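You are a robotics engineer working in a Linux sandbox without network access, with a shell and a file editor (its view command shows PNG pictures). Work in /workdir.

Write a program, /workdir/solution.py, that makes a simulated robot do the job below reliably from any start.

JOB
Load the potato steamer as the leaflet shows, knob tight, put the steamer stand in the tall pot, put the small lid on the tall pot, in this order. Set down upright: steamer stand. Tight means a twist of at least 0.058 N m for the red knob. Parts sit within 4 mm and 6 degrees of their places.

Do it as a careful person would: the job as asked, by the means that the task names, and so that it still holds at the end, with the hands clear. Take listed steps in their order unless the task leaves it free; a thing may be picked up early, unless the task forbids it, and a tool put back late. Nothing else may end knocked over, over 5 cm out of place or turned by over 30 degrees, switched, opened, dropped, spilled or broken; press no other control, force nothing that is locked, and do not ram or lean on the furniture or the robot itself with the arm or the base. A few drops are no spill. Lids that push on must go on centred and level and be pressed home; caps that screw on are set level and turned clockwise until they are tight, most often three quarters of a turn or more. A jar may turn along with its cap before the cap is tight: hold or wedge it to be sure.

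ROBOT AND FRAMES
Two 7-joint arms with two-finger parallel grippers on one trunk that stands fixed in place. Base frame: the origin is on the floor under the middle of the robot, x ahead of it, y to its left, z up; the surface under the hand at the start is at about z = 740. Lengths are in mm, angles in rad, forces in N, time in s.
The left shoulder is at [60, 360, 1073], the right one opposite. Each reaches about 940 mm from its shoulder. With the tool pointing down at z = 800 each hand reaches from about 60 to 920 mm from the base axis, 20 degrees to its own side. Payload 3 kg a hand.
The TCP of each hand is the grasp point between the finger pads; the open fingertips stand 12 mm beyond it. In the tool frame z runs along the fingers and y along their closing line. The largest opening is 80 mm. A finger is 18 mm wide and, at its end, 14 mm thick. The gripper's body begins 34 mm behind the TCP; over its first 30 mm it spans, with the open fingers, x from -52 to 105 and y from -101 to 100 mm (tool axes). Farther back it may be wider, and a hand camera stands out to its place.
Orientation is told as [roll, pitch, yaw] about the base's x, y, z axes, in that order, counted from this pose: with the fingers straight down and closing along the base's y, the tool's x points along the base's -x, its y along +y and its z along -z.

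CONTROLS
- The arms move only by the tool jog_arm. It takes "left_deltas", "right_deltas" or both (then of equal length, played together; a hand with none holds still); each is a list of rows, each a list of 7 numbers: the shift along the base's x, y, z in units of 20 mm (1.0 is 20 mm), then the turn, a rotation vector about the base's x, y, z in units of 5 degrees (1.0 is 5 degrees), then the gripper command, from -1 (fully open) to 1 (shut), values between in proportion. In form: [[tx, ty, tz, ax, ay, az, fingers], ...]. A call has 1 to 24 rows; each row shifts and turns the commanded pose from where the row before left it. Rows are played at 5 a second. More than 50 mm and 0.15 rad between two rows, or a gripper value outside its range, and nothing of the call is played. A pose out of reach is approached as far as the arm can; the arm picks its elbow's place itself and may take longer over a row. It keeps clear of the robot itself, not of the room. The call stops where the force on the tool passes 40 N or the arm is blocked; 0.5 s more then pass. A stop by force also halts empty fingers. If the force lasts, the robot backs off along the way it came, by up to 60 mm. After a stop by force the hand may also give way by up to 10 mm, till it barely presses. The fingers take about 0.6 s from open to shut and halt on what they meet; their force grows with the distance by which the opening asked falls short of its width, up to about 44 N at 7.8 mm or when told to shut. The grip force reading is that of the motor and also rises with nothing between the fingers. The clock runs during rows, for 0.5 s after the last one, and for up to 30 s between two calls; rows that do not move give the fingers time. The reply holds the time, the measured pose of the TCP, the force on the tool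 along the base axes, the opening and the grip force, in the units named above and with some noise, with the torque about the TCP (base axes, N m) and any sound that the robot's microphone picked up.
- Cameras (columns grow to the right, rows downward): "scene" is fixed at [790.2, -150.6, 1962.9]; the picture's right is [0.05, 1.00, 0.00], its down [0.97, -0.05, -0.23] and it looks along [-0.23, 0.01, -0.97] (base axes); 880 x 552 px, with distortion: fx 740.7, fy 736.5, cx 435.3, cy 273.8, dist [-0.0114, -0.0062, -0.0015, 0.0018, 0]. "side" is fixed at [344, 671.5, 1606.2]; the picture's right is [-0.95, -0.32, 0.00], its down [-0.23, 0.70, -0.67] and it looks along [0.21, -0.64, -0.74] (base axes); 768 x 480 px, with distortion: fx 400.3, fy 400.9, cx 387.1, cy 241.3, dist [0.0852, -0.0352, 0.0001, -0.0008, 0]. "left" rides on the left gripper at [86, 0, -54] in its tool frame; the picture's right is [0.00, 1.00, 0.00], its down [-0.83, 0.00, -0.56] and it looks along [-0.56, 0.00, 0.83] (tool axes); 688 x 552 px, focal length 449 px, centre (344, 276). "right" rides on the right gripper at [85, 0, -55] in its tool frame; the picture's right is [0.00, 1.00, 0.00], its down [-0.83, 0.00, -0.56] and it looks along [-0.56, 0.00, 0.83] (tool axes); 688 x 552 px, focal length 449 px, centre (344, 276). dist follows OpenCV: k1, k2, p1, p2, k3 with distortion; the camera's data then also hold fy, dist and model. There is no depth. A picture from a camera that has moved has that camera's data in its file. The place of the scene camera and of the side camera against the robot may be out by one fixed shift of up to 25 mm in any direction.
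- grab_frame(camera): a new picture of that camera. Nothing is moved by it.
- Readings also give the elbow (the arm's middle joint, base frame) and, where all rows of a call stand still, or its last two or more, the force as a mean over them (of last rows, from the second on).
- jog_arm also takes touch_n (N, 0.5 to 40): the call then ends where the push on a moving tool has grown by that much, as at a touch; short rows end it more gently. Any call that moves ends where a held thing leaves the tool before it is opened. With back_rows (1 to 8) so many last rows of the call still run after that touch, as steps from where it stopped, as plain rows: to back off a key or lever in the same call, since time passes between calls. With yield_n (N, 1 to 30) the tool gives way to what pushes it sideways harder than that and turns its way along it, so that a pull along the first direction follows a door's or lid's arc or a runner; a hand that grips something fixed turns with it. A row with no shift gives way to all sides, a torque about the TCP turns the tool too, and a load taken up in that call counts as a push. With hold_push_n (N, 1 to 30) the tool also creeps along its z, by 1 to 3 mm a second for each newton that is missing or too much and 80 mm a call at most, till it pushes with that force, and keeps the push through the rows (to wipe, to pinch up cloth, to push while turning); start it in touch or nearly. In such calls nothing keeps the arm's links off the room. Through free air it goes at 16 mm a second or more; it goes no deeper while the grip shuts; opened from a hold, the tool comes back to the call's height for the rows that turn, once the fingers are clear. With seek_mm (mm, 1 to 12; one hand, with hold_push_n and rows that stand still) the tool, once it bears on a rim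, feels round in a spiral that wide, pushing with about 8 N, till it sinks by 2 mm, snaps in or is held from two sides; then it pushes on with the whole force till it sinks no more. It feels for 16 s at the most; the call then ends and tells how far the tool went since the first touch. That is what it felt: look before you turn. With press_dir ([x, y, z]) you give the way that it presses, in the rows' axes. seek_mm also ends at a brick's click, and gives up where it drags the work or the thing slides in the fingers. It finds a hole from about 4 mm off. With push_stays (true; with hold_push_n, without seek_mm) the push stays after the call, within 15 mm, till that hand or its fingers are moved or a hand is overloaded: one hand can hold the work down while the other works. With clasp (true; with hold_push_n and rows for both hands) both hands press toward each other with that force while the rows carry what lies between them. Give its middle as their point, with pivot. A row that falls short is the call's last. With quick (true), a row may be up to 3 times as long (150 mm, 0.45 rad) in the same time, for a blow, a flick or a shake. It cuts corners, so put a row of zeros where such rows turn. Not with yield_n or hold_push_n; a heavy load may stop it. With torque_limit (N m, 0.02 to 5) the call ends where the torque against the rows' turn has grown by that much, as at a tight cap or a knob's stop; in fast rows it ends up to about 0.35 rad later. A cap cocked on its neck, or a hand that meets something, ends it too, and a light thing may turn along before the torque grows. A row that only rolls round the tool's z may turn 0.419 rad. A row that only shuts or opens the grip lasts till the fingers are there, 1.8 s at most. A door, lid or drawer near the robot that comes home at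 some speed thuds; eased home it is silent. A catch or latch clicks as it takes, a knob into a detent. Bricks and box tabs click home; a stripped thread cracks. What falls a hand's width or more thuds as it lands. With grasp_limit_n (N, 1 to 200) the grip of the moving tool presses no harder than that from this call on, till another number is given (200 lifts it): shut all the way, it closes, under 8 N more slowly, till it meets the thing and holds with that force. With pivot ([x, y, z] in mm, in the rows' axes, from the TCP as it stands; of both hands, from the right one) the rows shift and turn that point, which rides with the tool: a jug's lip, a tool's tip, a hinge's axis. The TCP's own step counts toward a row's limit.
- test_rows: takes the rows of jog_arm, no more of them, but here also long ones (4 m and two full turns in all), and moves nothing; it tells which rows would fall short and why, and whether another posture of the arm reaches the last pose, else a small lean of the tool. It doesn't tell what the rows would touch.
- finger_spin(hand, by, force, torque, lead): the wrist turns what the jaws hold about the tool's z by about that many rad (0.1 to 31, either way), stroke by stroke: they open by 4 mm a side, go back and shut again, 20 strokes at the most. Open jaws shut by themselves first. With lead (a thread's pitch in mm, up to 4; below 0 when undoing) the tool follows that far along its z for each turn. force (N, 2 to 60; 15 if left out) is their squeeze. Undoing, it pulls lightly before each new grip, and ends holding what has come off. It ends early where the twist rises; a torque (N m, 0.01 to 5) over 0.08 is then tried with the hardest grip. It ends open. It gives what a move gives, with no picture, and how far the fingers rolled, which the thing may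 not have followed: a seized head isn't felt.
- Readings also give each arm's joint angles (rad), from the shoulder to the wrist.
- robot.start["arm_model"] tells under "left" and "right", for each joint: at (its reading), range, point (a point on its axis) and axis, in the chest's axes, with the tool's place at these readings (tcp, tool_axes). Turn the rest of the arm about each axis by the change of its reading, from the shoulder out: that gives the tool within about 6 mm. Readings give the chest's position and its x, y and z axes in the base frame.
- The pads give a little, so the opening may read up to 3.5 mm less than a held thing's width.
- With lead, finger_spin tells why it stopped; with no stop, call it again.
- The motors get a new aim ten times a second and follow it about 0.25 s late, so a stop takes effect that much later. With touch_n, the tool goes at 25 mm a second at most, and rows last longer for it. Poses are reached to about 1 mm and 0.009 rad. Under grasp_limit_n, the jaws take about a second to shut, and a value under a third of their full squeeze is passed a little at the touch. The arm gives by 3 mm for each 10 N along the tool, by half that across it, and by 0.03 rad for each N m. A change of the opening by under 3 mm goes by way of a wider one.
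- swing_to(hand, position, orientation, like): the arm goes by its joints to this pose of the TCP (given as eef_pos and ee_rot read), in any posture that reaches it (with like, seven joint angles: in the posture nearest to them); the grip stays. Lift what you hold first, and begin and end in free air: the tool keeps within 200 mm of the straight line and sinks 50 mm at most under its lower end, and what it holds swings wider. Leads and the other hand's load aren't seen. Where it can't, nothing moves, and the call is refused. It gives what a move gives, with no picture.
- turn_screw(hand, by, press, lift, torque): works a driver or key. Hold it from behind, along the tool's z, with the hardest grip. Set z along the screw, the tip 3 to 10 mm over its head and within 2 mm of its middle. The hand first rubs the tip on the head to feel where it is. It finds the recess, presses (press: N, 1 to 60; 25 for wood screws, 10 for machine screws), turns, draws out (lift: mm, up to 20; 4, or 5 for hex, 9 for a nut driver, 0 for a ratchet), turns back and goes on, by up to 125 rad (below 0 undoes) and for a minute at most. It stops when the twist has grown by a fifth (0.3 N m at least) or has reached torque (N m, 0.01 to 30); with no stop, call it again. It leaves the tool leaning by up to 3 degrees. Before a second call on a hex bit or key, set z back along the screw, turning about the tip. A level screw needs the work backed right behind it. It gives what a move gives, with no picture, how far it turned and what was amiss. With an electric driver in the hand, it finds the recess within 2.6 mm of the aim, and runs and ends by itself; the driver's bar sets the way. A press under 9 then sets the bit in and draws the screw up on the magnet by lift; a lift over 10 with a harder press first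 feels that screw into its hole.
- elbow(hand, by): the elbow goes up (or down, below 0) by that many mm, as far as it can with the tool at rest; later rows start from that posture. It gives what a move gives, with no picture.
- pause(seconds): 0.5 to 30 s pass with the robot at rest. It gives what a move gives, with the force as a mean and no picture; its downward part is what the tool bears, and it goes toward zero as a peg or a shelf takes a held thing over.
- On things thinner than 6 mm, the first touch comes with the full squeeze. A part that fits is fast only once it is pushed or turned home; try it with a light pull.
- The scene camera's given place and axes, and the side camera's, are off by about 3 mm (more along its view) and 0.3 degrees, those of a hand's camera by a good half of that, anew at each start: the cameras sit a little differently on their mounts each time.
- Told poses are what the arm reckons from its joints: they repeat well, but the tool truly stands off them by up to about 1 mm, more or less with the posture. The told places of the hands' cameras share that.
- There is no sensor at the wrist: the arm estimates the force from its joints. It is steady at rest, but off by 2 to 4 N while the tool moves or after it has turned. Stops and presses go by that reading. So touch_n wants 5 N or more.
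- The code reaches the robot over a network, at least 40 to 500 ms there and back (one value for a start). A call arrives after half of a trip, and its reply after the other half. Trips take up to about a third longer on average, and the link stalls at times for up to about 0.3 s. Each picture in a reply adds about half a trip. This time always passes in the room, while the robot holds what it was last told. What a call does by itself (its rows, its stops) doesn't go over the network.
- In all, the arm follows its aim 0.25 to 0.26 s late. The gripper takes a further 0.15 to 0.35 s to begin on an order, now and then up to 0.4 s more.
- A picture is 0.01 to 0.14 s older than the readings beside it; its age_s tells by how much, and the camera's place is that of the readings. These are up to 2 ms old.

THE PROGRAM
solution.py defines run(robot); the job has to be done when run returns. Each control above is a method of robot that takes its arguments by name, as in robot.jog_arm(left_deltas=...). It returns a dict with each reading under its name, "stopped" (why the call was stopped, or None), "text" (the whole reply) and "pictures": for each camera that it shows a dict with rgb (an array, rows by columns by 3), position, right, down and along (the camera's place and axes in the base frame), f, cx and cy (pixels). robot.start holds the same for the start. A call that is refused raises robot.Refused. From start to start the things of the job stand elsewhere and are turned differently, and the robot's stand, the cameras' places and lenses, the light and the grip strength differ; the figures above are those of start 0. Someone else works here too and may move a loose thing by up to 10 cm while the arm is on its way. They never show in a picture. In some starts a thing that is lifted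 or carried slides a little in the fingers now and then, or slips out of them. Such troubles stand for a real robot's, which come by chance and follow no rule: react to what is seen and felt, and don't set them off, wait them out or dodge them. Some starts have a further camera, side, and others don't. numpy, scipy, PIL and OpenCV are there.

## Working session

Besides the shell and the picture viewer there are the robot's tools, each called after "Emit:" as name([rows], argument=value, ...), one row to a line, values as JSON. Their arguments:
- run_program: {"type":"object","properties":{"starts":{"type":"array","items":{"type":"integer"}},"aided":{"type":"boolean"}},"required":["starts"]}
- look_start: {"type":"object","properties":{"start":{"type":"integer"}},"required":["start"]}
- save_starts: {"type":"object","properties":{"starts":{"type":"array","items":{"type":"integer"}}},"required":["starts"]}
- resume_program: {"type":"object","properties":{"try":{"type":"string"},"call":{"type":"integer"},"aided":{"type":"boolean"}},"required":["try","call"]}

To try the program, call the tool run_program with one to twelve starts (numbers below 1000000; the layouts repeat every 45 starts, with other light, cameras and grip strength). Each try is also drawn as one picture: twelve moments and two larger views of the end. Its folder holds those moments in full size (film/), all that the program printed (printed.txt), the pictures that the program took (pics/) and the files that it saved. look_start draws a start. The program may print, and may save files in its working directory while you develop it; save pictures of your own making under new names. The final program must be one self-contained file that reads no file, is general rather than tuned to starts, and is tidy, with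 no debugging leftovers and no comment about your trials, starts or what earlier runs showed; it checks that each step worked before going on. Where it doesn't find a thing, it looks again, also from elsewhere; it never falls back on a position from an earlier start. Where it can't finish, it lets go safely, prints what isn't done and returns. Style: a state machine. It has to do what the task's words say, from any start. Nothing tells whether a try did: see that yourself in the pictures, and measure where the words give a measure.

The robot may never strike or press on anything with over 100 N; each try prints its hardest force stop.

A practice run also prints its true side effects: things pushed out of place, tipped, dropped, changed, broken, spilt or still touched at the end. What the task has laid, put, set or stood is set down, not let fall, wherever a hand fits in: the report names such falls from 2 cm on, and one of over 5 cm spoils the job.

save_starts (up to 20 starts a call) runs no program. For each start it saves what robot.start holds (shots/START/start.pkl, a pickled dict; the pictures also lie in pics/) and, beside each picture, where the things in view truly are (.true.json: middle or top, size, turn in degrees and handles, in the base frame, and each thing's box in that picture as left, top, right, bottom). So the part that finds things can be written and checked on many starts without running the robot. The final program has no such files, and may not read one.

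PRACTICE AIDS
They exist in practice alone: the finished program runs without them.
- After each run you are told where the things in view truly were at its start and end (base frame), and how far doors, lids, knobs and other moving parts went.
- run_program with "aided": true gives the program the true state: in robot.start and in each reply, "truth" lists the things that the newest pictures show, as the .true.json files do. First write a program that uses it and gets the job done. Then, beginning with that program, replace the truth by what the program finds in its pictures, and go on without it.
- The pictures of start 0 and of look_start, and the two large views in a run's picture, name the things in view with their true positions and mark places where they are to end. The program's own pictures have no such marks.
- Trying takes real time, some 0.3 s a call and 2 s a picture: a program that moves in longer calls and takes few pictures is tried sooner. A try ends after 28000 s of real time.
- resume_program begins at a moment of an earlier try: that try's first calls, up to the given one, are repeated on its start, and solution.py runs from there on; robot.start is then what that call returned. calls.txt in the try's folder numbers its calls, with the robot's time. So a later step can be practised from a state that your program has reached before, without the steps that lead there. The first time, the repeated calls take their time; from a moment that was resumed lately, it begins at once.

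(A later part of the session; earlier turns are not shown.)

```bash
cd /workdir && cat dev/p1_head.py dev/p2_vision.py
```

```text
"""Load the potato steamer, put it in the tall pot and put the lid on.

A state machine (class Job) runs the steps. Everything is found with the two hand
cameras (View and the find_* functions), and each grasp is chosen from many hand
attitudes by reach and by clearance (the plan_* functions).
Lengths are in mm and angles in degrees, in the robot's base frame.
"""
from collections import Counter
from contextlib import suppress
from dataclasses import dataclass, field, replace
from enum import Enum
from functools import lru_cache
from itertools import product

import cv2
import numpy as np
from scipy import ndimage
from scipy.optimize import least_squares
from scipy.spatial.transform import Rotation

HANDS = ("left", "right")
UP = np.array([0.0, 0.0, 1.0])

# Sizes of the things; heights count from a thing's foot.
TABLE_Z = 740.0
TRAY_FLOOR, TRAY_RIM = 4.0, 12.0
BOSS_TOP, ROD_TOP = 20.0, 159.0
PLATE_RADIUS, PLATE_DISC, HUB_TOP, HUB_WIDTH = 72.5, 13.5, 42.0, 18.0
CUP_CIRCLE, CUP_RADIUS, CUP_SEAT = 43.0, 24.0, 16.5
POTATO_RADIUS, POTATO_MIDDLE = 15.5, 14.0
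KNOB_WIDTH, KNOB_MIDDLE, KNOB_OUTLINE_MIDDLE = 29.0, 14.5, 13.3
KNOB_TRAVEL, THREAD_PITCH, TIGHT_TORQUE = 6.0, 1.0, 0.058
POT_RADIUS, POT_FLOOR, POT_TOP = 94.0, 4.0, 168.0
HANDLE_REACH, HANDLE_HEIGHT = 126.0, 146.0
LID_RADIUS, LID_SINK, LID_KNOB_MIDDLE, LID_KNOB_WIDTH = 97.4, 6.0, 57.0, 39.0
TIERS = 3

# Level circles that show as edges: x, y, height, radius.
CUP_ANGLES = np.array([0.0, 120.0, 240.0])
CUP_RINGS = [(CUP_CIRCLE * np.cos(a), CUP_CIRCLE * np.sin(a), PLATE_DISC, CUP_RADIUS)
             for a in np.radians(CUP_ANGLES)]
HUB_RINGS = [(0, 0, HUB_TOP, HUB_WIDTH / 2), (0, 0, HUB_TOP, 3.6)]
PLATE_RINGS = [(0, 0, PLATE_DISC, PLATE_RADIUS)] + CUP_RINGS
STAND_RINGS = [(0, 0, 2.5, 60.0)]
POT_RINGS = [(0, 0, POT_TOP, POT_RADIUS), (0, 0, POT_TOP, 91.0)]
LID_RINGS = [(0, 0, 4.5, LID_RADIUS), (0, 0, 13.5, 85.0)]

# The hand, in tool axes. Pad edges run clockwise round the dark pad as the camera
# sees it, with y counted from the pad's face.
CAMERA_PLACE = np.array([85.0, 0.0, -54.1])
CAMERA_AXES = np.array([[0, 1, 0], [-0.8272, 0, -0.5619], [-0.5619, 0, 0.8272]])
CAMERA_LEAN = 34.2
PAD_EDGES = np.array([
    [[8.7, -8.0, 11.0], [8.7, -0.5, 11.0]],
    [[-8.7, 0.1, 2.0], [-8.7, 0.1, -3.5]],
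    [[-8.7, -0.5, -4.2], [-8.7, -7.7, -4.2]],
    [[-7.0, -8.25, -4.2], [7.0, -7.85, -4.6]],
    [[8.7, -9.25, -3.5], [8.7, -9.25, 9.5]],
])


def turn(axis, degrees):
    return Rotation.from_euler(axis, degrees, degrees=True).as_matrix()


def heading(degrees):
    """Level unit vector(s) in the given direction."""
    a = np.radians(degrees)
    return np.stack([np.cos(a), np.sin(a), np.zeros_like(a)], axis=-1)


def unit(vector):
    return vector / np.linalg.norm(vector, axis=-1, keepdims=True)


def wrap(angle, period=360.0):
    return (angle + period / 2) % period - period / 2


def apart(a, b):
    """Level distance between points."""
    return np.linalg.norm(np.asarray(a)[..., :2] - np.asarray(b)[..., :2], axis=-1)


def at_height(point, z):
    return np.array([point[0], point[1], z], float)


def dot(a, b):
    return (a * b).sum(axis=-1, keepdims=True)


def tier_foot(tier):
    """Height of a plate's foot over the stand's foot; the lowest tier is 1."""
    return BOSS_TOP + (tier - 1) * HUB_TOP


class Setback(Exception):
    """A step did not go as it should have."""


# ---------------------------------------------------------------------- seeing


def sample(image, pixels):
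    """Bilinear values of an image at an array of (column, row)."""
    grid = np.asarray(pixels, np.float32)
    flat = grid.reshape(-1, grid.shape[-2] if grid.ndim > 1 else 1, 2)
    values = cv2.remap(image, flat, None, cv2.INTER_LINEAR, borderMode=cv2.BORDER_REPLICATE)
    return values.reshape(grid.shape[:-1] + image.shape[2:])


@dataclass(eq=False)
class Thing:
    """A sighting: the middle of a thing's foot (of a potato or knob: its middle)."""
    place: np.ndarray
    score: float = 0.0
    axes: np.ndarray = field(default_factory=lambda: np.eye(3))
    eye: np.ndarray = None
    rims: np.ndarray = ()

    @property
    def yaw(self):
        return np.degrees(np.arctan2(self.axes[1, 0], self.axes[0, 0]))

    @property
    def slant(self):
        return np.degrees(np.arccos(np.clip(self.axes[2, 2], -1, 1)))

    def seen_from(self, tcp, tool):
        """The same thing in the tool's axes."""
        return Thing((self.place - tcp) @ tool, self.score, tool.T @ self.axes)

    def carried_by(self, tcp, tool):
        """A thing given in the tool's axes, back in the base frame."""
        return Thing(tcp + tool @ self.place, self.score, tool @ self.axes)

    def pose_to_be(self, place, yaw, hand_yaw):
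        """The pose, near that yaw of the hand, that holds this thing level at a place and yaw."""
        tool = turn("z", yaw) @ self.axes.T
        angles = Rotation.from_matrix(tool * (-1, 1, -1)).as_euler("xyz", degrees=True)
        return np.r_[place - tool @ self.place, angles[:2], hand_yaw + wrap(angles[2] - hand_yaw)]


class View:
    """A picture of a hand camera, with the camera's mounting error taken out."""

    def __init__(self, picture, tcp, gap, error):
        self.rgb = np.asarray(picture["rgb"], np.float32)
        self.log = np.log(cv2.GaussianBlur(self.rgb, (0, 0), 0.7) + 10)
        self.focal = picture["f"]
        self.centre = np.array([picture["cx"], picture["cy"]]) - 0.5
        self.told_axes = np.array([picture[k] for k in ("right", "down", "along")], float)
        self.tool = self.told_axes.T @ CAMERA_AXES
        self.told_eye = np.array(picture["position"], float)
        self.tcp, self.gap = tcp, gap
        self.correct(error)
        self.free = np.zeros(self.rgb.shape[:2], np.float32)
        self.free[2:-2, 2:-2] = 1
        for side in (-1, 1):
            self.hide([self.tcp + self.tool @ (x, side * (gap / 2 + y), z)
                       for x in (-10, 10) for y, z in ((-1.5, 12.5), (16, 12.5), (-1.5, -6), (30, -30), (0, -30))])

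    def correct(self, error):
        """error: a shift (mm) and a turn about the TCP (mrad), both in the camera's axes."""
        twist = Rotation.from_rotvec(error[3:] @ self.told_axes / 1000).as_matrix()
        self.axes = self.told_axes @ twist.T
        self.eye = self.tcp + twist @ (self.told_eye - self.tcp + error[:3] @ self.told_axes)

    def hide(self, points):
        """Leave out the part of the picture that these points span."""
        cv2.fillConvexPoly(self.free, cv2.convexHull(self.pixel(points).astype(np.int32)), 0)

    def pixel(self, points):
        local = (np.asarray(points, float) - self.eye) @ self.axes.T
        return self.centre + self.focal * local[..., :2] / np.maximum(local[..., 2:], 10)

    def ray(self, pixels):
        flat = (np.asarray(pixels, float) - self.centre) / self.focal
        return unit(flat @ self.axes[:2] + self.axes[2])

    def on_level(self, pixels, z):
        ray = self.ray(pixels)
        return self.eye + ray * (z - self.eye[2]) / np.minimum(ray[..., 2:], -0.01)

    def sees(self, points):
        return sample(self.free, self.pixel(points)) > 0.99

    def plan(self, centre, reach, step):
        """The picture laid on the level plane through centre: points, colours, validity."""
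        offsets = np.arange(-reach, reach + step / 2, step)
        grid = np.stack(np.meshgrid(offsets, offsets, [0.0], indexing="ij"), -1)[:, :, 0] + centre
        pixels = self.pixel(grid)
        blur = 0.4 * step * self.focal / np.linalg.norm(centre - self.eye)
        return grid, sample(cv2.GaussianBlur(self.log, (0, 0), blur), pixels), sample(self.free, pixels) > 0.99

    def nearest_edges(self, image, pixels, normals, reach, rising=False):
        """Offset along each normal to the strongest edge within reach, and its strength."""
        steps = np.arange(-reach - 1, reach + 1.01, 0.25)
        profile = sample(image, pixels[:, None] + steps[:, None] * normals[:, None])
        change = profile[:, 8:] - profile[:, :-8]
        strength = np.maximum(change, 0) if rising else np.linalg.norm(change, axis=-1)
        steps = steps[4:-4]
        best = np.argmax(strength * np.exp(-0.3 * (steps / reach) ** 2), axis=1)
        return steps[best], strength[np.arange(len(best)), best]


def calibrate_on_pads(views):
    """The camera's shift and roll on its mount, from where the finger pads show."""
    along = np.linspace(0, 1, 12)[:, None, None]
    points = (PAD_EDGES[:, 0] * (1 - along) + PAD_EDGES[:, 1] * along).reshape(-1, 3)
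    ahead = np.tile(unit(PAD_EDGES[:, 1] - PAD_EDGES[:, 0]), (len(along), 1))

    def outline(view, x):
        view.correct(np.array([*x[:3], 0, 0, x[3]]))
        pixels, normals = [], []
        for side in (1, -1):
            a, b = (view.pixel(view.tcp + (p - (0, view.gap / 2, 0)) * (1, side, 1) @ view.tool.T)
                    for p in (points, points + ahead))
            pixels.append(a)
            normals.append(side * unit(b - a)[:, ::-1] * (1, -1))
        return np.vstack(pixels), np.vstack(normals)

    def contrast(x):
        pixels, normals = outline(views[0], x)
        return np.tanh(2 * (sample(grey, pixels + 3 * normals) - sample(grey, pixels - 3 * normals))).mean()

    grey = np.mean([view.log.mean(axis=2) for view in views], axis=0)
    span = np.arange(-6, 6.1, 0.75)
    x = max((np.array([a, b, c, 0]) for a in span for b in span for c in (-6, -4, -2, 0, 2, 4, 6)), key=contrast)
    for reach in (5, 3, 2):
        pixels, normals = outline(views[0], x)
        offset, strength = views[0].nearest_edges(grey, pixels, normals, reach, rising=True)
        weight = strength / (strength + 0.15)

        def misfit(x):
            moved = ((outline(views[0], x)[0] - pixels) * normals).sum(axis=1)
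            return np.r_[(moved - offset) * weight, x / 3]

        x = least_squares(misfit, x, loss="cauchy", f_scale=0.7).x
    return np.array([*x[:3], 0, 0, x[3]])


class RingSearch:
    """How well circles on one level follow the edges of a picture, for each centre."""

    def __init__(self, view, centre, reach, step=1.5):
        self.step = step
        self.grid, self.colour, valid = view.plan(centre, reach + 100, step)
        self.valid = cv2.erode(valid.astype(np.float32), np.ones((3, 3), np.uint8))
        self.inside = apart(self.grid, centre) <= reach
        slope = (cv2.Sobel(self.colour, cv2.CV_32F, 0, 1) + 1j * cv2.Sobel(self.colour, cv2.CV_32F, 1, 0)) / 8
        self.edges = self.valid * (slope ** 2).mean(axis=2) / ((abs(slope) ** 2).mean(axis=2) + 0.02 ** 2)

    def offsets(self, radius):
        count = int(radius / self.step) + 3
        span = np.arange(-count, count + 1) * self.step
        return span[:, None] + 1j * span[None, :]

    @staticmethod
    def sweep(image, kernel):
        return cv2.filter2D(image.astype(np.float32), -1, kernel.astype(np.float32), borderType=cv2.BORDER_CONSTANT)

    def ring(self, radius):
        offsets = self.offsets(radius)
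        band = np.exp(-0.5 * ((abs(offsets) - radius) / (0.6 * self.step)) ** 2)
        band /= band.sum()
        phase = 2 * np.angle(offsets)
        match = self.sweep(self.edges.real, band * np.cos(phase)) + self.sweep(self.edges.imag, band * np.sin(phase))
        return match / np.maximum(self.sweep(self.valid, band), 0.65)

    def peaks(self, score, least, spacing):
        """Indices of the local maxima of a score, the best first."""
        score = np.where(self.inside, score, -1)
        top = (score == ndimage.maximum_filter(score, int(spacing / self.step))) & (score > least)
        return sorted(zip(*np.nonzero(top)), key=lambda index: -score[index])


def fit_rings(view, rings, thing, height_play=2.0, slant_play=1.0, reaches=(4, 2.5, 1.5)):
    """Refine the pose of a thing so that its circles lie on the edges of the picture."""
    points, ahead = [], []
    for x, y, z, radius in rings:
        angles = np.linspace(0, 360, int(20 + 1.5 * radius), endpoint=False)
        points.append((x, y, z) + radius * heading(angles))
        ahead.append(points[-1] + 0.1 * heading(angles + 90))
    points, ahead = np.vstack(points), np.vstack(ahead)
    play = np.array([30, 30, height_play, slant_play, slant_play, 10])

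    def pose(x):
        return thing.place + x[:3], Rotation.from_rotvec(x[3:], degrees=True).as_matrix() @ thing.axes

    def project(x, local):
        place, axes = pose(x)
        return view.pixel(place + local @ axes.T)

    x = np.zeros(6)
    for reach in reaches:
        pixels = project(x, points)
        normals = unit(project(x, ahead) - pixels)[:, ::-1] * (1, -1)
        offset, strength = view.nearest_edges(view.log, pixels, normals, reach)
        shown = sample(view.free, pixels) > 0.99
        weight = shown * strength / (strength + 0.1)

        def misfit(x):
            miss = ((project(x, points) - pixels) * normals).sum(axis=1) - offset
            return np.r_[0.5 * weight * miss / (1 + (2 * miss / reach) ** 2) ** 0.4, x / play]

        x = least_squares(misfit, x).x
    miss = ((project(x, points) - pixels) * normals).sum(axis=1) - offset
    score = (weight * (abs(miss) < 1)).sum() / max(shown.sum(), len(points) / 2)
    place, axes = pose(x)
    return Thing(place, score, axes, view.eye)


def ring_colour(view, centre, radii):
    """Median log colour on level circles round a point."""
    points = centre + np.multiply.outer(radii, heading(np.arange(0, 360, 10))).reshape(-1, 3)
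    shown = view.sees(points)
    return np.median(sample(view.log, view.pixel(points[shown] if shown.any() else points)), axis=0)


def warmth(log_colour):
    return log_colour[..., 0] - log_colour[..., 2]


def redness(log_colour):
    return log_colour[..., 0] - 1.4 * log_colour[..., 1] + 0.4 * log_colour[..., 2]


def find_plates(view, near, reach, least=0.5, play=3.0):
    """Plates that stand, hub up, with their foot at about the height of near."""
    search = RingSearch(view, near + PLATE_DISC * UP, reach)
    cups = search.ring(CUP_RADIUS)
    best, best_yaw = np.full(cups.shape, -9.0, np.float32), np.zeros(cups.shape)
    for yaw in np.arange(0, 120, 2.5):
        shifts = np.rint(CUP_CIRCLE * heading(yaw + CUP_ANGLES)[:, :2] / search.step).astype(int)
        total = sum(np.roll(cups, tuple(-shift), (0, 1)) for shift in shifts)
        best_yaw[total > best] = yaw
        best = np.maximum(best, total)
    score = 0.4 * search.ring(PLATE_RADIUS) + 0.2 * best
    plates = []
    for index in search.peaks(score, least, 160):
        guess = Thing(search.grid[index] - PLATE_DISC * UP, axes=turn("z", best_yaw[index]))
        plate = fit_rings(view, PLATE_RINGS + HUB_RINGS, guess, play, play)
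        plates.append(replace(plate, score=score[index]))
    return plates


def find_bare_stand(view, near, reach):
    """The stand without plates: a plain metal disc on the wood."""
    _, _, height, radius = STAND_RINGS[0]
    search = RingSearch(view, at_height(near, TABLE_Z + height), reach)
    score = search.ring(radius)
    found = []
    for index in search.peaks(score, 0.55, 80):
        centre = search.grid[index]
        inside, outside = ring_colour(view, centre, [35, 50]), ring_colour(view, centre, [66, 72])
        if warmth(outside) - warmth(inside) > 0.2:
            stand = fit_rings(view, STAND_RINGS, Thing(centre - height * UP), 0.7, 0.1)
            found.append(replace(stand, score=score[index]))
    return found


def find_stand(view, near, reach, tiers, least=0.4):
    """The stand with so many plates on it; it has the yaw of its top plate."""
    if not tiers:
        return find_bare_stand(view, near, reach)
    top = near + tier_foot(tiers) * UP
    return [replace(plate, place=at_height(plate.place, near[2]))
            for plate in find_plates(view, top, reach, least, 0.7) if abs(plate.place[2] - top[2]) < 7]


def find_full_stand(view, near, reach):
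    return find_stand(view, near, reach, TIERS)


def find_pot(view, near, reach):
    """The open pot: a bright rim round a dark inside. Its yaw is that of the handles."""
    (_, _, height, outer), (_, _, _, inner) = POT_RINGS
    search = RingSearch(view, at_height(near, TABLE_Z + height), reach)
    score = (search.ring(outer) + search.ring(inner)) / 2
    found = []
    for index in search.peaks(score, 0.5, 120):
        centre = search.grid[index]
        rim, inside = ring_colour(view, centre, [(outer + inner) / 2]), ring_colour(view, centre, [78, 84])
        if rim.mean() - inside.mean() > 0.5:
            pot = fit_rings(view, POT_RINGS, Thing(centre - height * UP), 0.7, 0.1, (2.5, 2, 1.5))
            yaws = np.arange(0, 180, 5.0)
            bars = pot.place + HANDLE_HEIGHT * UP + HANDLE_REACH * heading(yaws[:, None] + (-10, 0, 10, 170, 180, 190))
            yaw = yaws[np.argmax(redness(sample(view.log, view.pixel(bars))).mean(axis=1))]
            found.append(replace(pot, score=score[index], axes=turn("z", yaw)))
    return found


def find_lid(view, near, reach):
    """The lid, with its foot at about the height of near: a steel band round a red knob."""
    (_, _, height, outer), (_, _, inner_height, inner) = LID_RINGS
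    search = RingSearch(view, near + height * UP, reach)
    score = (search.ring(outer) + RingSearch(view, near + inner_height * UP, reach).ring(inner)) / 2
    found = []
    for index in search.peaks(score, 0.35, 120):
        foot = search.grid[index] - height * UP
        if redness(ring_colour(view, foot + LID_KNOB_MIDDLE * UP, [17])) > 0.7:
            lid = fit_rings(view, LID_RINGS, Thing(foot), 3.0, 2.0)
            found.append(replace(lid, score=score[index]))
    return found


def find_knobs(view, near, reach):
    """Round red patches of the knob's size, with their middle at the height of near."""
    red = cv2.morphologyEx((redness(view.log) > 0.6).astype(np.uint8), cv2.MORPH_CLOSE, np.ones((5, 5), np.uint8))
    neck = int(KNOB_WIDTH / 4 * view.focal / np.linalg.norm(near - view.eye)) | 1
    red = cv2.morphologyEx(red, cv2.MORPH_OPEN, cv2.getStructuringElement(cv2.MORPH_ELLIPSE, (neck, neck)))
    found = []
    for contour in cv2.findContours(red, cv2.RETR_EXTERNAL, cv2.CHAIN_APPROX_NONE)[0]:
        hull = cv2.convexHull(contour)
        if cv2.contourArea(contour) < max(150, 0.8 * cv2.contourArea(hull)):
            continue
        rays = view.ray(hull[:, 0])
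        sight = unit(rays.mean(axis=0))
        across = sight_axes(sight)
        flat = (rays / (rays @ sight)[:, None] @ across.T).astype(np.float32) * 1000
        moments = cv2.moments(flat)
        middle = sight + np.array([moments["m10"], moments["m01"]]) / moments["m00"] / 1000 @ across
        place = view.on_level(view.pixel(view.eye + 100 * middle), near[2])
        width = 2 * np.sqrt(moments["m00"] / np.pi) * np.linalg.norm(place - view.eye) / 1000
        roundness = moments["m00"] / (np.pi * cv2.minEnclosingCircle(flat)[1] ** 2)
        if abs(width - KNOB_WIDTH - 0.5) < 4.5 and roundness > 0.7 and apart(place, near) <= reach:
            found.append(Thing(place, roundness, eye=view.eye))
    return sorted(found, key=lambda knob: -knob.score)


def sight_axes(sight):
    """Two unit vectors across a line of sight (or across each of many)."""
    first = unit(np.cross(sight, (0.6, 0.8, 0.0)))
    return np.stack([first, np.cross(sight, first)], axis=-2)


def yellowness(view):
    smooth = cv2.GaussianBlur(view.rgb, (0, 0), 1.0)
    return np.log(np.maximum(0.3 * smooth[..., 0] + 0.7 * smooth[..., 1] - smooth[..., 2], 0) + 15)


def fit_potato(view, guess, yellow):
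    """Fit an ellipse to a potato's outline. Gives its middle, at the distance of the guess."""
    angles = np.radians(np.arange(0, 360, 7.5))
    shape = np.stack([np.cos(angles), np.sin(angles), np.ones_like(angles), np.cos(2 * angles), np.sin(2 * angles)], 1)
    spokes = shape[:, :2] @ sight_axes(unit(guess - view.eye))
    stiffness = np.diag([0.05, 0.05, 0.7, 0.7, 0.7])
    x = np.zeros(5)
    for reach in (3.5, 2.5, 1.5):
        middle = guess + x[:2] @ spokes[[0, len(angles) // 4]]
        points = middle + (POTATO_RADIUS + shape[:, 2:] @ x[2:])[:, None] * spokes
        pixels = view.pixel(points)
        inward = view.pixel(points - spokes) - pixels
        scale = np.linalg.norm(inward, axis=1)
        offset, strength = view.nearest_edges(yellow, pixels, unit(inward), np.ceil(reach * scale.mean()), rising=True)
        shown = sample(view.free, pixels) > 0.99
        wanted = shape @ x - offset / scale
        for _ in range(4):
            weight = shown * strength / (strength + 0.08) / np.hypot(1, 2 * (wanted - shape @ x) / reach)
            x = np.linalg.lstsq(np.vstack([shape * weight[:, None], stiffness]),
                                np.r_[wanted * weight, np.zeros(5)], rcond=None)[0]
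    agree = shown * strength / (strength + 0.04) * (abs(wanted - shape @ x) < 0.8)
    plausible = abs(x[2]) < 2.6 and np.hypot(x[3], x[4]) < 2.6
    score = plausible * agree.sum() / max(shown.sum(), len(angles) / 3)
    return Thing(guess + x[:2] @ spokes[[0, len(angles) // 4]], score, eye=view.eye)


def find_potatoes(view, near, reach):
    """Round patches, yellower than all round them, with their middle at the height of near."""
    yellow = yellowness(view)
    grid, _, valid = view.plan(near, reach, 2.5)
    across = sight_axes(unit(grid - view.eye))
    pixels = view.pixel(grid)
    first, second = (view.pixel(grid + across[..., k, :]) - pixels for k in (0, 1))
    soft = cv2.GaussianBlur(yellow, (0, 0), view.focal / np.linalg.norm(near - view.eye))
    drops = []
    for angle in np.radians(np.arange(0, 360, 22.5)):
        spoke = np.cos(angle) * first + np.sin(angle) * second
        outside = np.minimum(sample(soft, pixels + 16 * spoke), sample(soft, pixels + 19 * spoke))
        drops.append(np.tanh(3 * (sample(soft, pixels + 11 * spoke) - outside)))
    score = np.where(valid & (apart(grid, near) <= reach), np.sort(drops, axis=0)[:12].mean(axis=0), -1)
    found = []
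    for index in zip(*np.nonzero((score == ndimage.maximum_filter(score, 13)) & (score > 0.15))):
        potato = fit_potato(view, grid[index], yellow)
        potato.place = view.on_level(view.pixel(potato.place), near[2])
        colour = ring_colour(view, potato.place, [3, 6, 9])
        if potato.score > 0.62 and colour[1] - colour[2] > 0.3 and redness(colour) < 0.25:
            found.append(potato)
    return sorted(found, key=lambda potato: -potato.score)


def read_cups(view, stand, tiers):
    """For each cup of the top plate: its seat, and the potato in it or None."""
    foot = stand.place + tier_foot(tiers) * UP
    metal = ring_colour(view, foot + PLATE_DISC * UP, [PLATE_RADIUS - 4])
    yellow = yellowness(view)
    cups = []
    for seat in foot + CUP_SEAT * UP + CUP_CIRCLE * heading(stand.yaw + CUP_ANGLES):
        potato = None
        if warmth(ring_colour(view, seat, [4, 8, 11])) - warmth(metal) > 0.4:
            potato = fit_potato(view, fit_potato(view, seat, yellow).place, yellow)
            potato.place = view.on_level(view.pixel(potato.place), seat[2])
        cups.append((seat, potato))
    return cups


def wood_warmth(view):
    """The warmth of colour that parts the wooden table from the trays."""
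    levels = (np.clip(warmth(view.log), -0.2, 1.2) * 150 + 30).astype(np.uint8)
    return cv2.threshold(levels, 0, 1, cv2.THRESH_OTSU)[0] / 150 - 0.2


def read_ground(view, middle, wood):
    """Height of the ground under a small thing, and posts round it where a tray's rim may be."""
    grid, colour, valid = view.plan(at_height(middle, TABLE_Z + TRAY_RIM), 60, 3.0)
    aside = np.linalg.norm(np.cross(unit(grid - view.eye), middle - view.eye), axis=-1)
    tray = warmth(colour) < wood
    valid &= aside > POTATO_RADIUS + 3
    close = valid & (aside < POTATO_RADIUS + 8)
    on_tray = 2 * (tray & close).sum() > close.sum()
    other = ndimage.binary_opening(valid & (tray != on_tray))
    rim = grid[other & ~ndimage.binary_erosion(other) & (apart(grid, middle) < 52)]
    return TABLE_Z + on_tray * TRAY_FLOOR, [(x, y, 5 if on_tray else 2, z, 0) for x, y, z in rim]
```

```bash
cd /workdir && cat dev/p3_plan.py
```

```text
# -------------------------------------------------------------------- planning
# A pose is [x, y, z, roll, tilt, yaw]; its yaw runs on past half a turn, as the wrist does.
# An obstacle is an upright post: x, y, radius, top, and how far it is drawn out both ways along y.
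# The hand is a set of balls: x, y, z, radius.

SIDE = {"left": 1, "right": -1}
SHOULDER = {hand: np.array([60.0, 360.0 * side, 1073.0]) for hand, side in SIDE.items()}
UPPER_ARM, FOREARM, FOREARM_KINK, WRIST_OFFSET, HAND_LENGTH = 326.6, 392.8, 12.1, 88.0, 207.0
SPIN_MIDDLE, SPIN_LIMIT = -45.0, 164.0
WRIST_RADII = (60.0, 53.0, 60.0, 33.0)
YAWS = np.arange(-260, 261, 10)
WIDE_OPEN, FINGERTIP, FINGER_WIDTH = 80.0, 12.0, 18.0
BARRED = 100.0
FAR = 1e4

HAND_BALLS = np.array([
    *((side * x, y, z, 10)
      for side, y, (x, z) in product((-1, 1), range(-90, 91, 12), ((10, -44), (14, -66), (19, -92), (22, -119)))),
    *product((-42, -30), (-11, 0, 11), (-68, -85), [10]),
    *product((89, 105), (-5, 5), (-68, -82), [10]),
    *((x, y, 0.44 * x - 128, 8) for x in range(30, 86, 9) for y in (-5, 5)),
    *((x, y, -108, 10) for x, y, _ in 36 * heading(np.arange(0, 360, 20))),
    (0, 0, -140, 46), (0, 0, -180, 48), (0, 0, -225, 52),
], float)


def finger_balls(opening):
    """The room that the fingers sweep between this opening and a held thing."""
    return np.array([(x, side * y, z, 5.0)
                     for side, x, (z, back) in product((-1, 1), (-4, 4), ((7, 9), (-4, 12), (-16, 18), (-28, 24)))
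                     for y in np.linspace(18, opening / 2 + back, 3)])


def tool_axes(poses):
    return turn("xyz", poses[..., 3:]) * (-1, 1, -1)


def pose_at(point, tilt, yaw, place_in_tool=(0, 0, 0)):
    """Pose(s) with the given attitude that have the point at a place in the tool's axes."""
    poses = np.stack(np.broadcast_arrays(*point, 0.0, tilt, yaw), axis=-1).astype(float)
    poses[..., :3] -= tool_axes(poses) @ place_in_tool
    return poses


def raised(poses, by):
    return poses + (0, 0, by, 0, 0, 0)


def at_z(pose, z):
    return raised(pose, z - pose[2])


def bearing(hand, points):
    span = points[..., :3] - SHOULDER[hand]
    return np.degrees(np.arctan2(span[..., 1], span[..., 0]))


def excess(value, easy, limit):
    """A cost: nothing up to the easy value, 1 at the limit, barred beyond it."""
    share = np.maximum((value - easy) / (limit - easy), 0)
    return share ** 2 + BARRED * (share > 1)


def posture(hand, poses):
    """The arm's strain in each pose, with its elbow up, and the middles of its wrist's balls."""
    axes = tool_axes(poses)
    back, fingers = -axes[..., 0], axes[..., 2]
    root = poses[:, :3] - HAND_LENGTH * fingers
    forearm = heading(bearing(hand, root))
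    for _ in range(6):
        across = unit(forearm - dot(forearm, fingers) * fingers)
        wrist = root - WRIST_OFFSET * across
        span = wrist - SHOULDER[hand]
        reach = np.linalg.norm(span, axis=1, keepdims=True)
        corner = np.arccos(np.clip((FOREARM ** 2 + reach ** 2 - UPPER_ARM ** 2) / (2 * FOREARM * reach), -1, 1))
        pitch = np.arcsin(span[:, 2:] / reach) - corner - np.radians(FOREARM_KINK)
        outward = heading(bearing(hand, wrist))
        forearm = outward * np.cos(pitch) + UP * np.sin(pitch)
    hinge = unit(np.cross(forearm, fingers))
    bend = np.degrees(np.arccos(np.clip(dot(forearm, fingers), -1, 1)))
    roll = np.degrees(np.arccos(np.clip(dot(hinge, np.cross(UP, outward)), -1, 1)))
    about = poses[:, 5:] - bearing(hand, wrist)[:, None]
    spin = SIDE[hand] * (about + wrap(np.degrees(np.arctan2(dot(back, hinge), dot(back, across))) - about))
    strain = (excess(reach, 660, 712) + excess(reach, 310, 230) + excess(bend, 55, 18) + excess(bend, 140, 172)
              + excess(roll, 45, 105) + excess(abs(spin - SPIN_MIDDLE), SPIN_LIMIT - 45, SPIN_LIMIT - 10))
    bulge = wrist - SIDE[hand] * 75 * hinge
    return strain[:, 0], np.stack([wrist, bulge, wrist - 110 * forearm, bulge - 110 * forearm], axis=1)


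def within_reach(hand, poses):
    """Poses in free air, shifted to or from the shoulder where the arm would be stretched or folded up."""
    span = posture(hand, np.atleast_2d(poses))[1][:, 0] - SHOULDER[hand]
    level = np.linalg.norm(span[:, :2], axis=1, keepdims=True)
    least, most = (np.sqrt(np.maximum(reach ** 2 - span[:, 2:] ** 2, 0)) for reach in (250, 700))
    shift = span[:, :2] * (np.clip(level, least, most) / level - 1)
    return poses + np.pad(shift, ((0, 0), (0, 4))).reshape(poses.shape)


def crowding(middles, radii, posts):
    """For each post and pose: 0 if all balls are well clear of it, 1 at a touch, more inside."""
    shares = [np.zeros(len(middles))]
    for x, y, radius, top, stretch in posts:
        beside = np.maximum(np.hypot(middles[..., 0] - x, np.maximum(abs(middles[..., 1] - y) - stretch, 0)) - radius, 0)
        gap = np.hypot(beside, np.maximum(middles[..., 2] - top, 0)) - radii
        shares.append(np.maximum(1 - gap / (4 + 0.8 * radii), 0).max(axis=1))
    return np.array(shares)


def pose_costs(hand, poses, posts, opening=WIDE_OPEN, rims=()):
    """What each pose costs in strain and in nearness to obstacles."""
    cost, wrist = posture(hand, poses)
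    usable = cost < BARRED
    if usable.any():
        balls = np.vstack([finger_balls(opening), HAND_BALLS])
        middles = poses[usable, None, :3] + balls[:, :3] @ tool_axes(poses[usable]).transpose(0, 2, 1)
        middles, radii = np.hstack([middles, wrist[usable]]), np.r_[balls[:, 3], WRIST_RADII]
        near = apart(posts[:, None], poses).min(axis=1) - posts[:, 2] - posts[:, 4] < 300
        cost[usable] += 3 * excess(crowding(middles, radii, posts[near]), 0, 1.1).sum(axis=0)
        cost[usable] += 2 * crowding(middles, radii, rims).max(axis=0) ** 2
    return cost


@dataclass
class Spot:
    """Where the hand takes or leaves a thing.

    The point lies at a depth along the fingers, or under it if the fingertips would pass the floor.
    """
    point: np.ndarray
    depth: float
    opening: float
    posts: np.ndarray
    rims: np.ndarray = ()
    floor: float = 0.0

    def pose(self, tilt, yaw):
        tips = (FINGERTIP - self.depth, FINGER_WIDTH / 2) @ heading(abs(tilt))[:2]
        return raised(pose_at(self.point, tilt, yaw, (0, 0, self.depth)), max(self.floor + tips - self.point[2], 0))

    def costs(self, hand, tilt, yaws):
        poses = self.pose(tilt, yaws)
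        return (pose_costs(hand, poses, self.posts, self.opening, self.rims) + posture(hand, raised(poses, 150))[0]
                + excess(-SIDE[hand] * self.point[1], 0, 260))


@dataclass
class Plan:
    cost: float
    hand: str
    take: np.ndarray
    leave: np.ndarray
    opening: float


def plan_transfer(source, target, tilts, starts, failed, twist=0.0, period=10):
    """The best hand and poses to take a thing and to leave it, turned by twist (mod period).

    tilts: the favourite first. starts: the present pose of each hand that may be used.
    failed: plans that came to nothing; others like them are shunned.
    """
    turns = YAWS[None, :] - YAWS[:, None]
    turning = 0.002 * abs(turns + twist) + BARRED * (turns % period != 0)
    plans = []
    for (hand, start), tilt in product(starts.items(), tilts):
        stay = (apart(start, source.point) < 30) & (abs(start[4] - tilt) < 2) & (abs(start[5] - YAWS) < 2)
        taking = source.costs(hand, tilt, YAWS) + 0.001 * abs(YAWS - start[5]) - 0.4 * stay
        for plan in failed:
            if plan.hand == hand and plan.take[4] == tilt and apart(plan.take, source.point) < 15:
                taking += 3 * (abs(plan.take[5] - YAWS) < 25)
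        total = taking[:, None] + target.costs(hand, tilt, YAWS + twist) + turning + 0.02 * abs(tilt - tilts[0])
        take, leave = np.unravel_index(np.argmin(total), total.shape)
        plans.append(Plan(total[take, leave], hand, source.pose(tilt, YAWS[take]),
                          target.pose(tilt, YAWS[leave] + twist), source.opening))
    return min(plans, key=lambda plan: plan.cost)


def plan_look(hand, yaw, point, distance, posts):
    """A pose of about that yaw whose camera looks steeply down at the point."""
    tilts, yaws = np.array(list(product((30, 20, 10, 0, -10), yaw + np.arange(-180, 181, 15)))).T
    poses = pose_at(point, tilts, yaws, CAMERA_PLACE + distance * unit(CAMERA_AXES[2] - 0.07 * CAMERA_AXES[1]))
    return poses[np.argmin(pose_costs(hand, poses, posts) + 0.01 * abs(yaws - yaw) - 0.03 * tilts)]


def plan_way(hand, start, goal, height, posts):
    """Up, and across at a safe height to above the goal; with upright fingers between where that is easier."""
    first, last = at_z(start, max(height, start[2])), at_z(goal, max(height, goal[2]))
    count = int(max(np.linalg.norm((last - first)[:3]) / 40, np.linalg.norm((last - first)[3:]) / 7)) + 2
    direct = np.linspace(first, last, count)
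    upright = direct.copy()
    upright[:, 4] = np.interp(np.linspace(0, 3, count), range(4), (first[4], 0, 0, last[4]))
    direct, upright = within_reach(hand, direct), within_reach(hand, upright)
    return upright if pose_costs(hand, direct, posts).mean() > pose_costs(hand, upright, posts).mean() + 0.3 else direct


class Scene:
    """What is known of the things on the table."""

    def __init__(self):
        self.stand = self.knob = self.pot = self.lid = None
        self.plates, self.potatoes, self.empty_cups = [], [], []
        self.tiers = 0
        self.back, self.middle, self.wall = 590.0, 0.0, -520.0

    def widen(self):
        """The leaflet stands behind the farthest part, and the wall beyond the pot."""
        for things, room in (([self.stand], 150), (self.plates, 85), (self.potatoes + [self.knob], 30)):
            self.back = max([self.back] + [thing.place[0] + room for thing in things if thing])
        if self.stand and not self.middle:
            self.middle = self.stand.place[1]
        if self.pot:
            self.wall = min(self.wall, self.pot.place[1] - 140)

    def posts(self, *without, tiers=None):
        tiers = tiers or self.tiers
        stack = [(3, ROD_TOP), (HUB_WIDTH / 2, tier_foot(tiers + 1)), (PLATE_RADIUS, max(tier_foot(tiers) + 9, 3))]
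        shapes = [
            ([self.stand], stack),
            (self.plates, [(PLATE_RADIUS, PLATE_DISC + 3), (HUB_WIDTH / 2, HUB_TOP)]),
            (self.potatoes + [self.knob], [(POTATO_RADIUS + 1, 12)]),
            ([self.pot], [(POT_RADIUS, POT_TOP)]),
            ([self.lid], [(LID_RADIUS, 12), (75, 30), (LID_KNOB_WIDTH / 2, LID_KNOB_MIDDLE + 6)]),
        ]
        posts = [(*thing.place[:2], radius, thing.place[2] + top, 0)
                 for things, shape in shapes for thing in things if thing and thing not in without
                 for radius, top in shape]
        if self.pot:
            corners = self.pot.place + (HANDLE_REACH - 10) * heading(self.pot.yaw + np.array([-9, 9, 171, 189]))
            posts += [(x, y, 19, z + HANDLE_HEIGHT + 5, 0) for x, y, z in corners]
        posts += [(self.back + 15 + 0.64 * top, self.middle + 120, 15, TABLE_Z + top, 230) for top in range(10, 251, 40)]
        posts += [(500, self.wall - FAR, FAR, FAR, 0)]
        return np.array(posts)


# ---------------------------------------------------------------------- moving

TRAVEL_Z = 955.0
MM_PER_DEGREE = 5.6
SOFT_FORCE, FULL_FORCE = 6.0, 200.0
ELBOW_PLAY = np.radians(18)


class Arms:
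    """Both arms, with their grippers and cameras."""

    def __init__(self, robot, scene):
        self.robot, self.scene = robot, scene
        self.readings = dict(robot.start)
        self.opening = dict.fromkeys(HANDS, WIDE_OPEN)
        self.held_width = dict.fromkeys(HANDS, 0.0)
        self.camera_error = dict.fromkeys(HANDS, np.zeros(6))

    def gap(self, hand):
        return self.readings[hand + "_finger_gap"]

    def twist(self, hand):
        return self.readings[hand + "_wrist_torque"][2]

    def pose(self, hand):
        pose = np.r_[self.readings[hand + "_eef_pos"], np.degrees(self.readings[hand + "_ee_rot"])]
        about = bearing(hand, pose) + SIDE[hand] * np.degrees(self.readings[hand + "_joint angles"][6])
        pose[5] = about + wrap(pose[5] - about)
        return pose

    def rest(self, seconds=0.5):
        self.note(self.robot.pause(seconds=seconds))

    def look(self, hand):
        self.rest()
        picture = self.robot.grab_frame(camera=hand)["pictures"][hand]
        return View(picture, self.pose(hand)[:3], self.gap(hand), self.camera_error[hand])

    def row(self, hand, shift=(0, 0, 0), spin=(0, 0, 0)):
        return np.r_[np.divide(shift, 20), np.divide(spin, 5), 1 - self.opening[hand] / 40].round(4).tolist()

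    def rows(self, hand, way, stride=45.0):
        """Rows that lead through these poses, by at most a stride each."""
        rows, here = [], self.pose(hand)
        for goal in way:
            count = max(np.linalg.norm((goal - here)[:3]), MM_PER_DEGREE * np.linalg.norm((goal - here)[3:])) / stride
            for there in np.linspace(here, goal, int(np.ceil(count - 1e-6)) + 1)[1:]:
                spin = Rotation.from_matrix(tool_axes(there) @ tool_axes(here).T).as_rotvec(degrees=True)
                rows.append(self.row(hand, (there - here)[:3], spin))
                here = there
        return rows

    def note(self, reply):
        """Take in the reply to a move. Tells whether a touch that was asked for ended it."""
        self.readings.update(reply)
        for hand in HANDS:
            if self.gap(hand) < 0.6 * self.held_width[hand] - 1:
                self.held_width[hand] = 0.0
                raise Setback("the thing slipped out of the fingers")
        stop = reply["stopped"]
        if stop and "as was asked" not in stop and ("left the tool" not in stop or any(self.held_width.values())):
            raise Setback(stop)
        if "out of reach" in reply["text"]:
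            raise Setback("a pose is out of reach")
        return bool(stop)

    def play(self, rows, **options):
        """Play rows, given for each hand. Tells whether a touch ended them."""
        count = max(map(len, rows.values()))
        rows = {hand: own + [self.row(hand)] * (count - len(own)) for hand, own in rows.items()}
        for first in range(0, count, 24):
            deltas = {hand + "_deltas": own[first:first + 24] for hand, own in rows.items()}
            if self.note(self.robot.jog_arm(**deltas, **options)):
                return True
        return False

    def move(self, ways, stride=45.0):
        """Lead each named hand through its poses, and make sure that it got there."""
        self.play({hand: self.rows(hand, way, stride) for hand, way in ways.items()})
        for hand, way in ways.items():
            miss = self.pose(hand) - way[-1]
            if np.linalg.norm(miss[:3]) > 12 or abs(miss[3:]).max() > 4:
                raise Setback(f"the {hand} hand fell short of its pose")

    def straighten(self, hand):
        """The elbow drifts aside as the arm moves about; bring it back over the arm."""
        pose, joints = self.pose(hand), np.array(self.readings[hand + "_joint angles"])
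        if abs(joints[2]) > ELBOW_PLAY:
            swing = -SIDE[hand] * np.radians(bearing(hand, posture(hand, pose[None])[1][0, 0]))
            joints[:3] = swing, joints[1] * np.cos(joints[0] - swing), 0
            with suppress(self.robot.Refused):
                self.note(self.robot.swing_to(hand=hand, position=pose[:3].tolist(), like=joints.tolist(),
                                              orientation=list(self.readings[hand + "_ee_rot"])))

    def travel(self, hand, goal, height=TRAVEL_Z, stride=45.0):
        here = self.pose(hand)
        if apart(here, goal) > 12 or abs(here - goal)[3:].max() > 6:
            self.move({hand: plan_way(hand, here, goal, height, self.scene.posts())}, stride)
            self.straighten(hand)
        if abs(self.pose(hand) - goal).max() > 2:
            self.move({hand: [goal]}, stride)

    def feel(self, hand, goal, force=8.0, stride=4.0):
        """Go slowly towards a pose until something is touched."""
        return self.play({hand: self.rows(hand, [goal], stride)}, touch_n=force)

    def grip(self, hand, width, force=FULL_FORCE):
        self.opening[hand] = 0.0
        self.play({hand: [self.row(hand)] * 2}, grasp_limit_n=force)
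        if abs(self.gap(hand) - width) > 0.2 * width:
            raise Setback(f"the fingers shut to {self.gap(hand):.0f} mm, not {width:.0f} mm")
        self.held_width[hand] = width

    def let_go(self, hand, opening, height=0.0):
        """Open the fingers, at first only so far that they still guide the thing; then rise to a height."""
        rows, here = [], self.pose(hand)
        way = [raised(here, 30), within_reach(hand, at_z(here, max(height, here[2] + 30)))] if height else []
        if height and self.held_width[hand]:
            self.opening[hand] = self.gap(hand) + 3.3
            rows = [self.row(hand)] * 6
        self.opening[hand], self.held_width[hand] = opening, 0.0
        self.play({hand: rows + [self.row(hand)] * 3 + self.rows(hand, way)})
```

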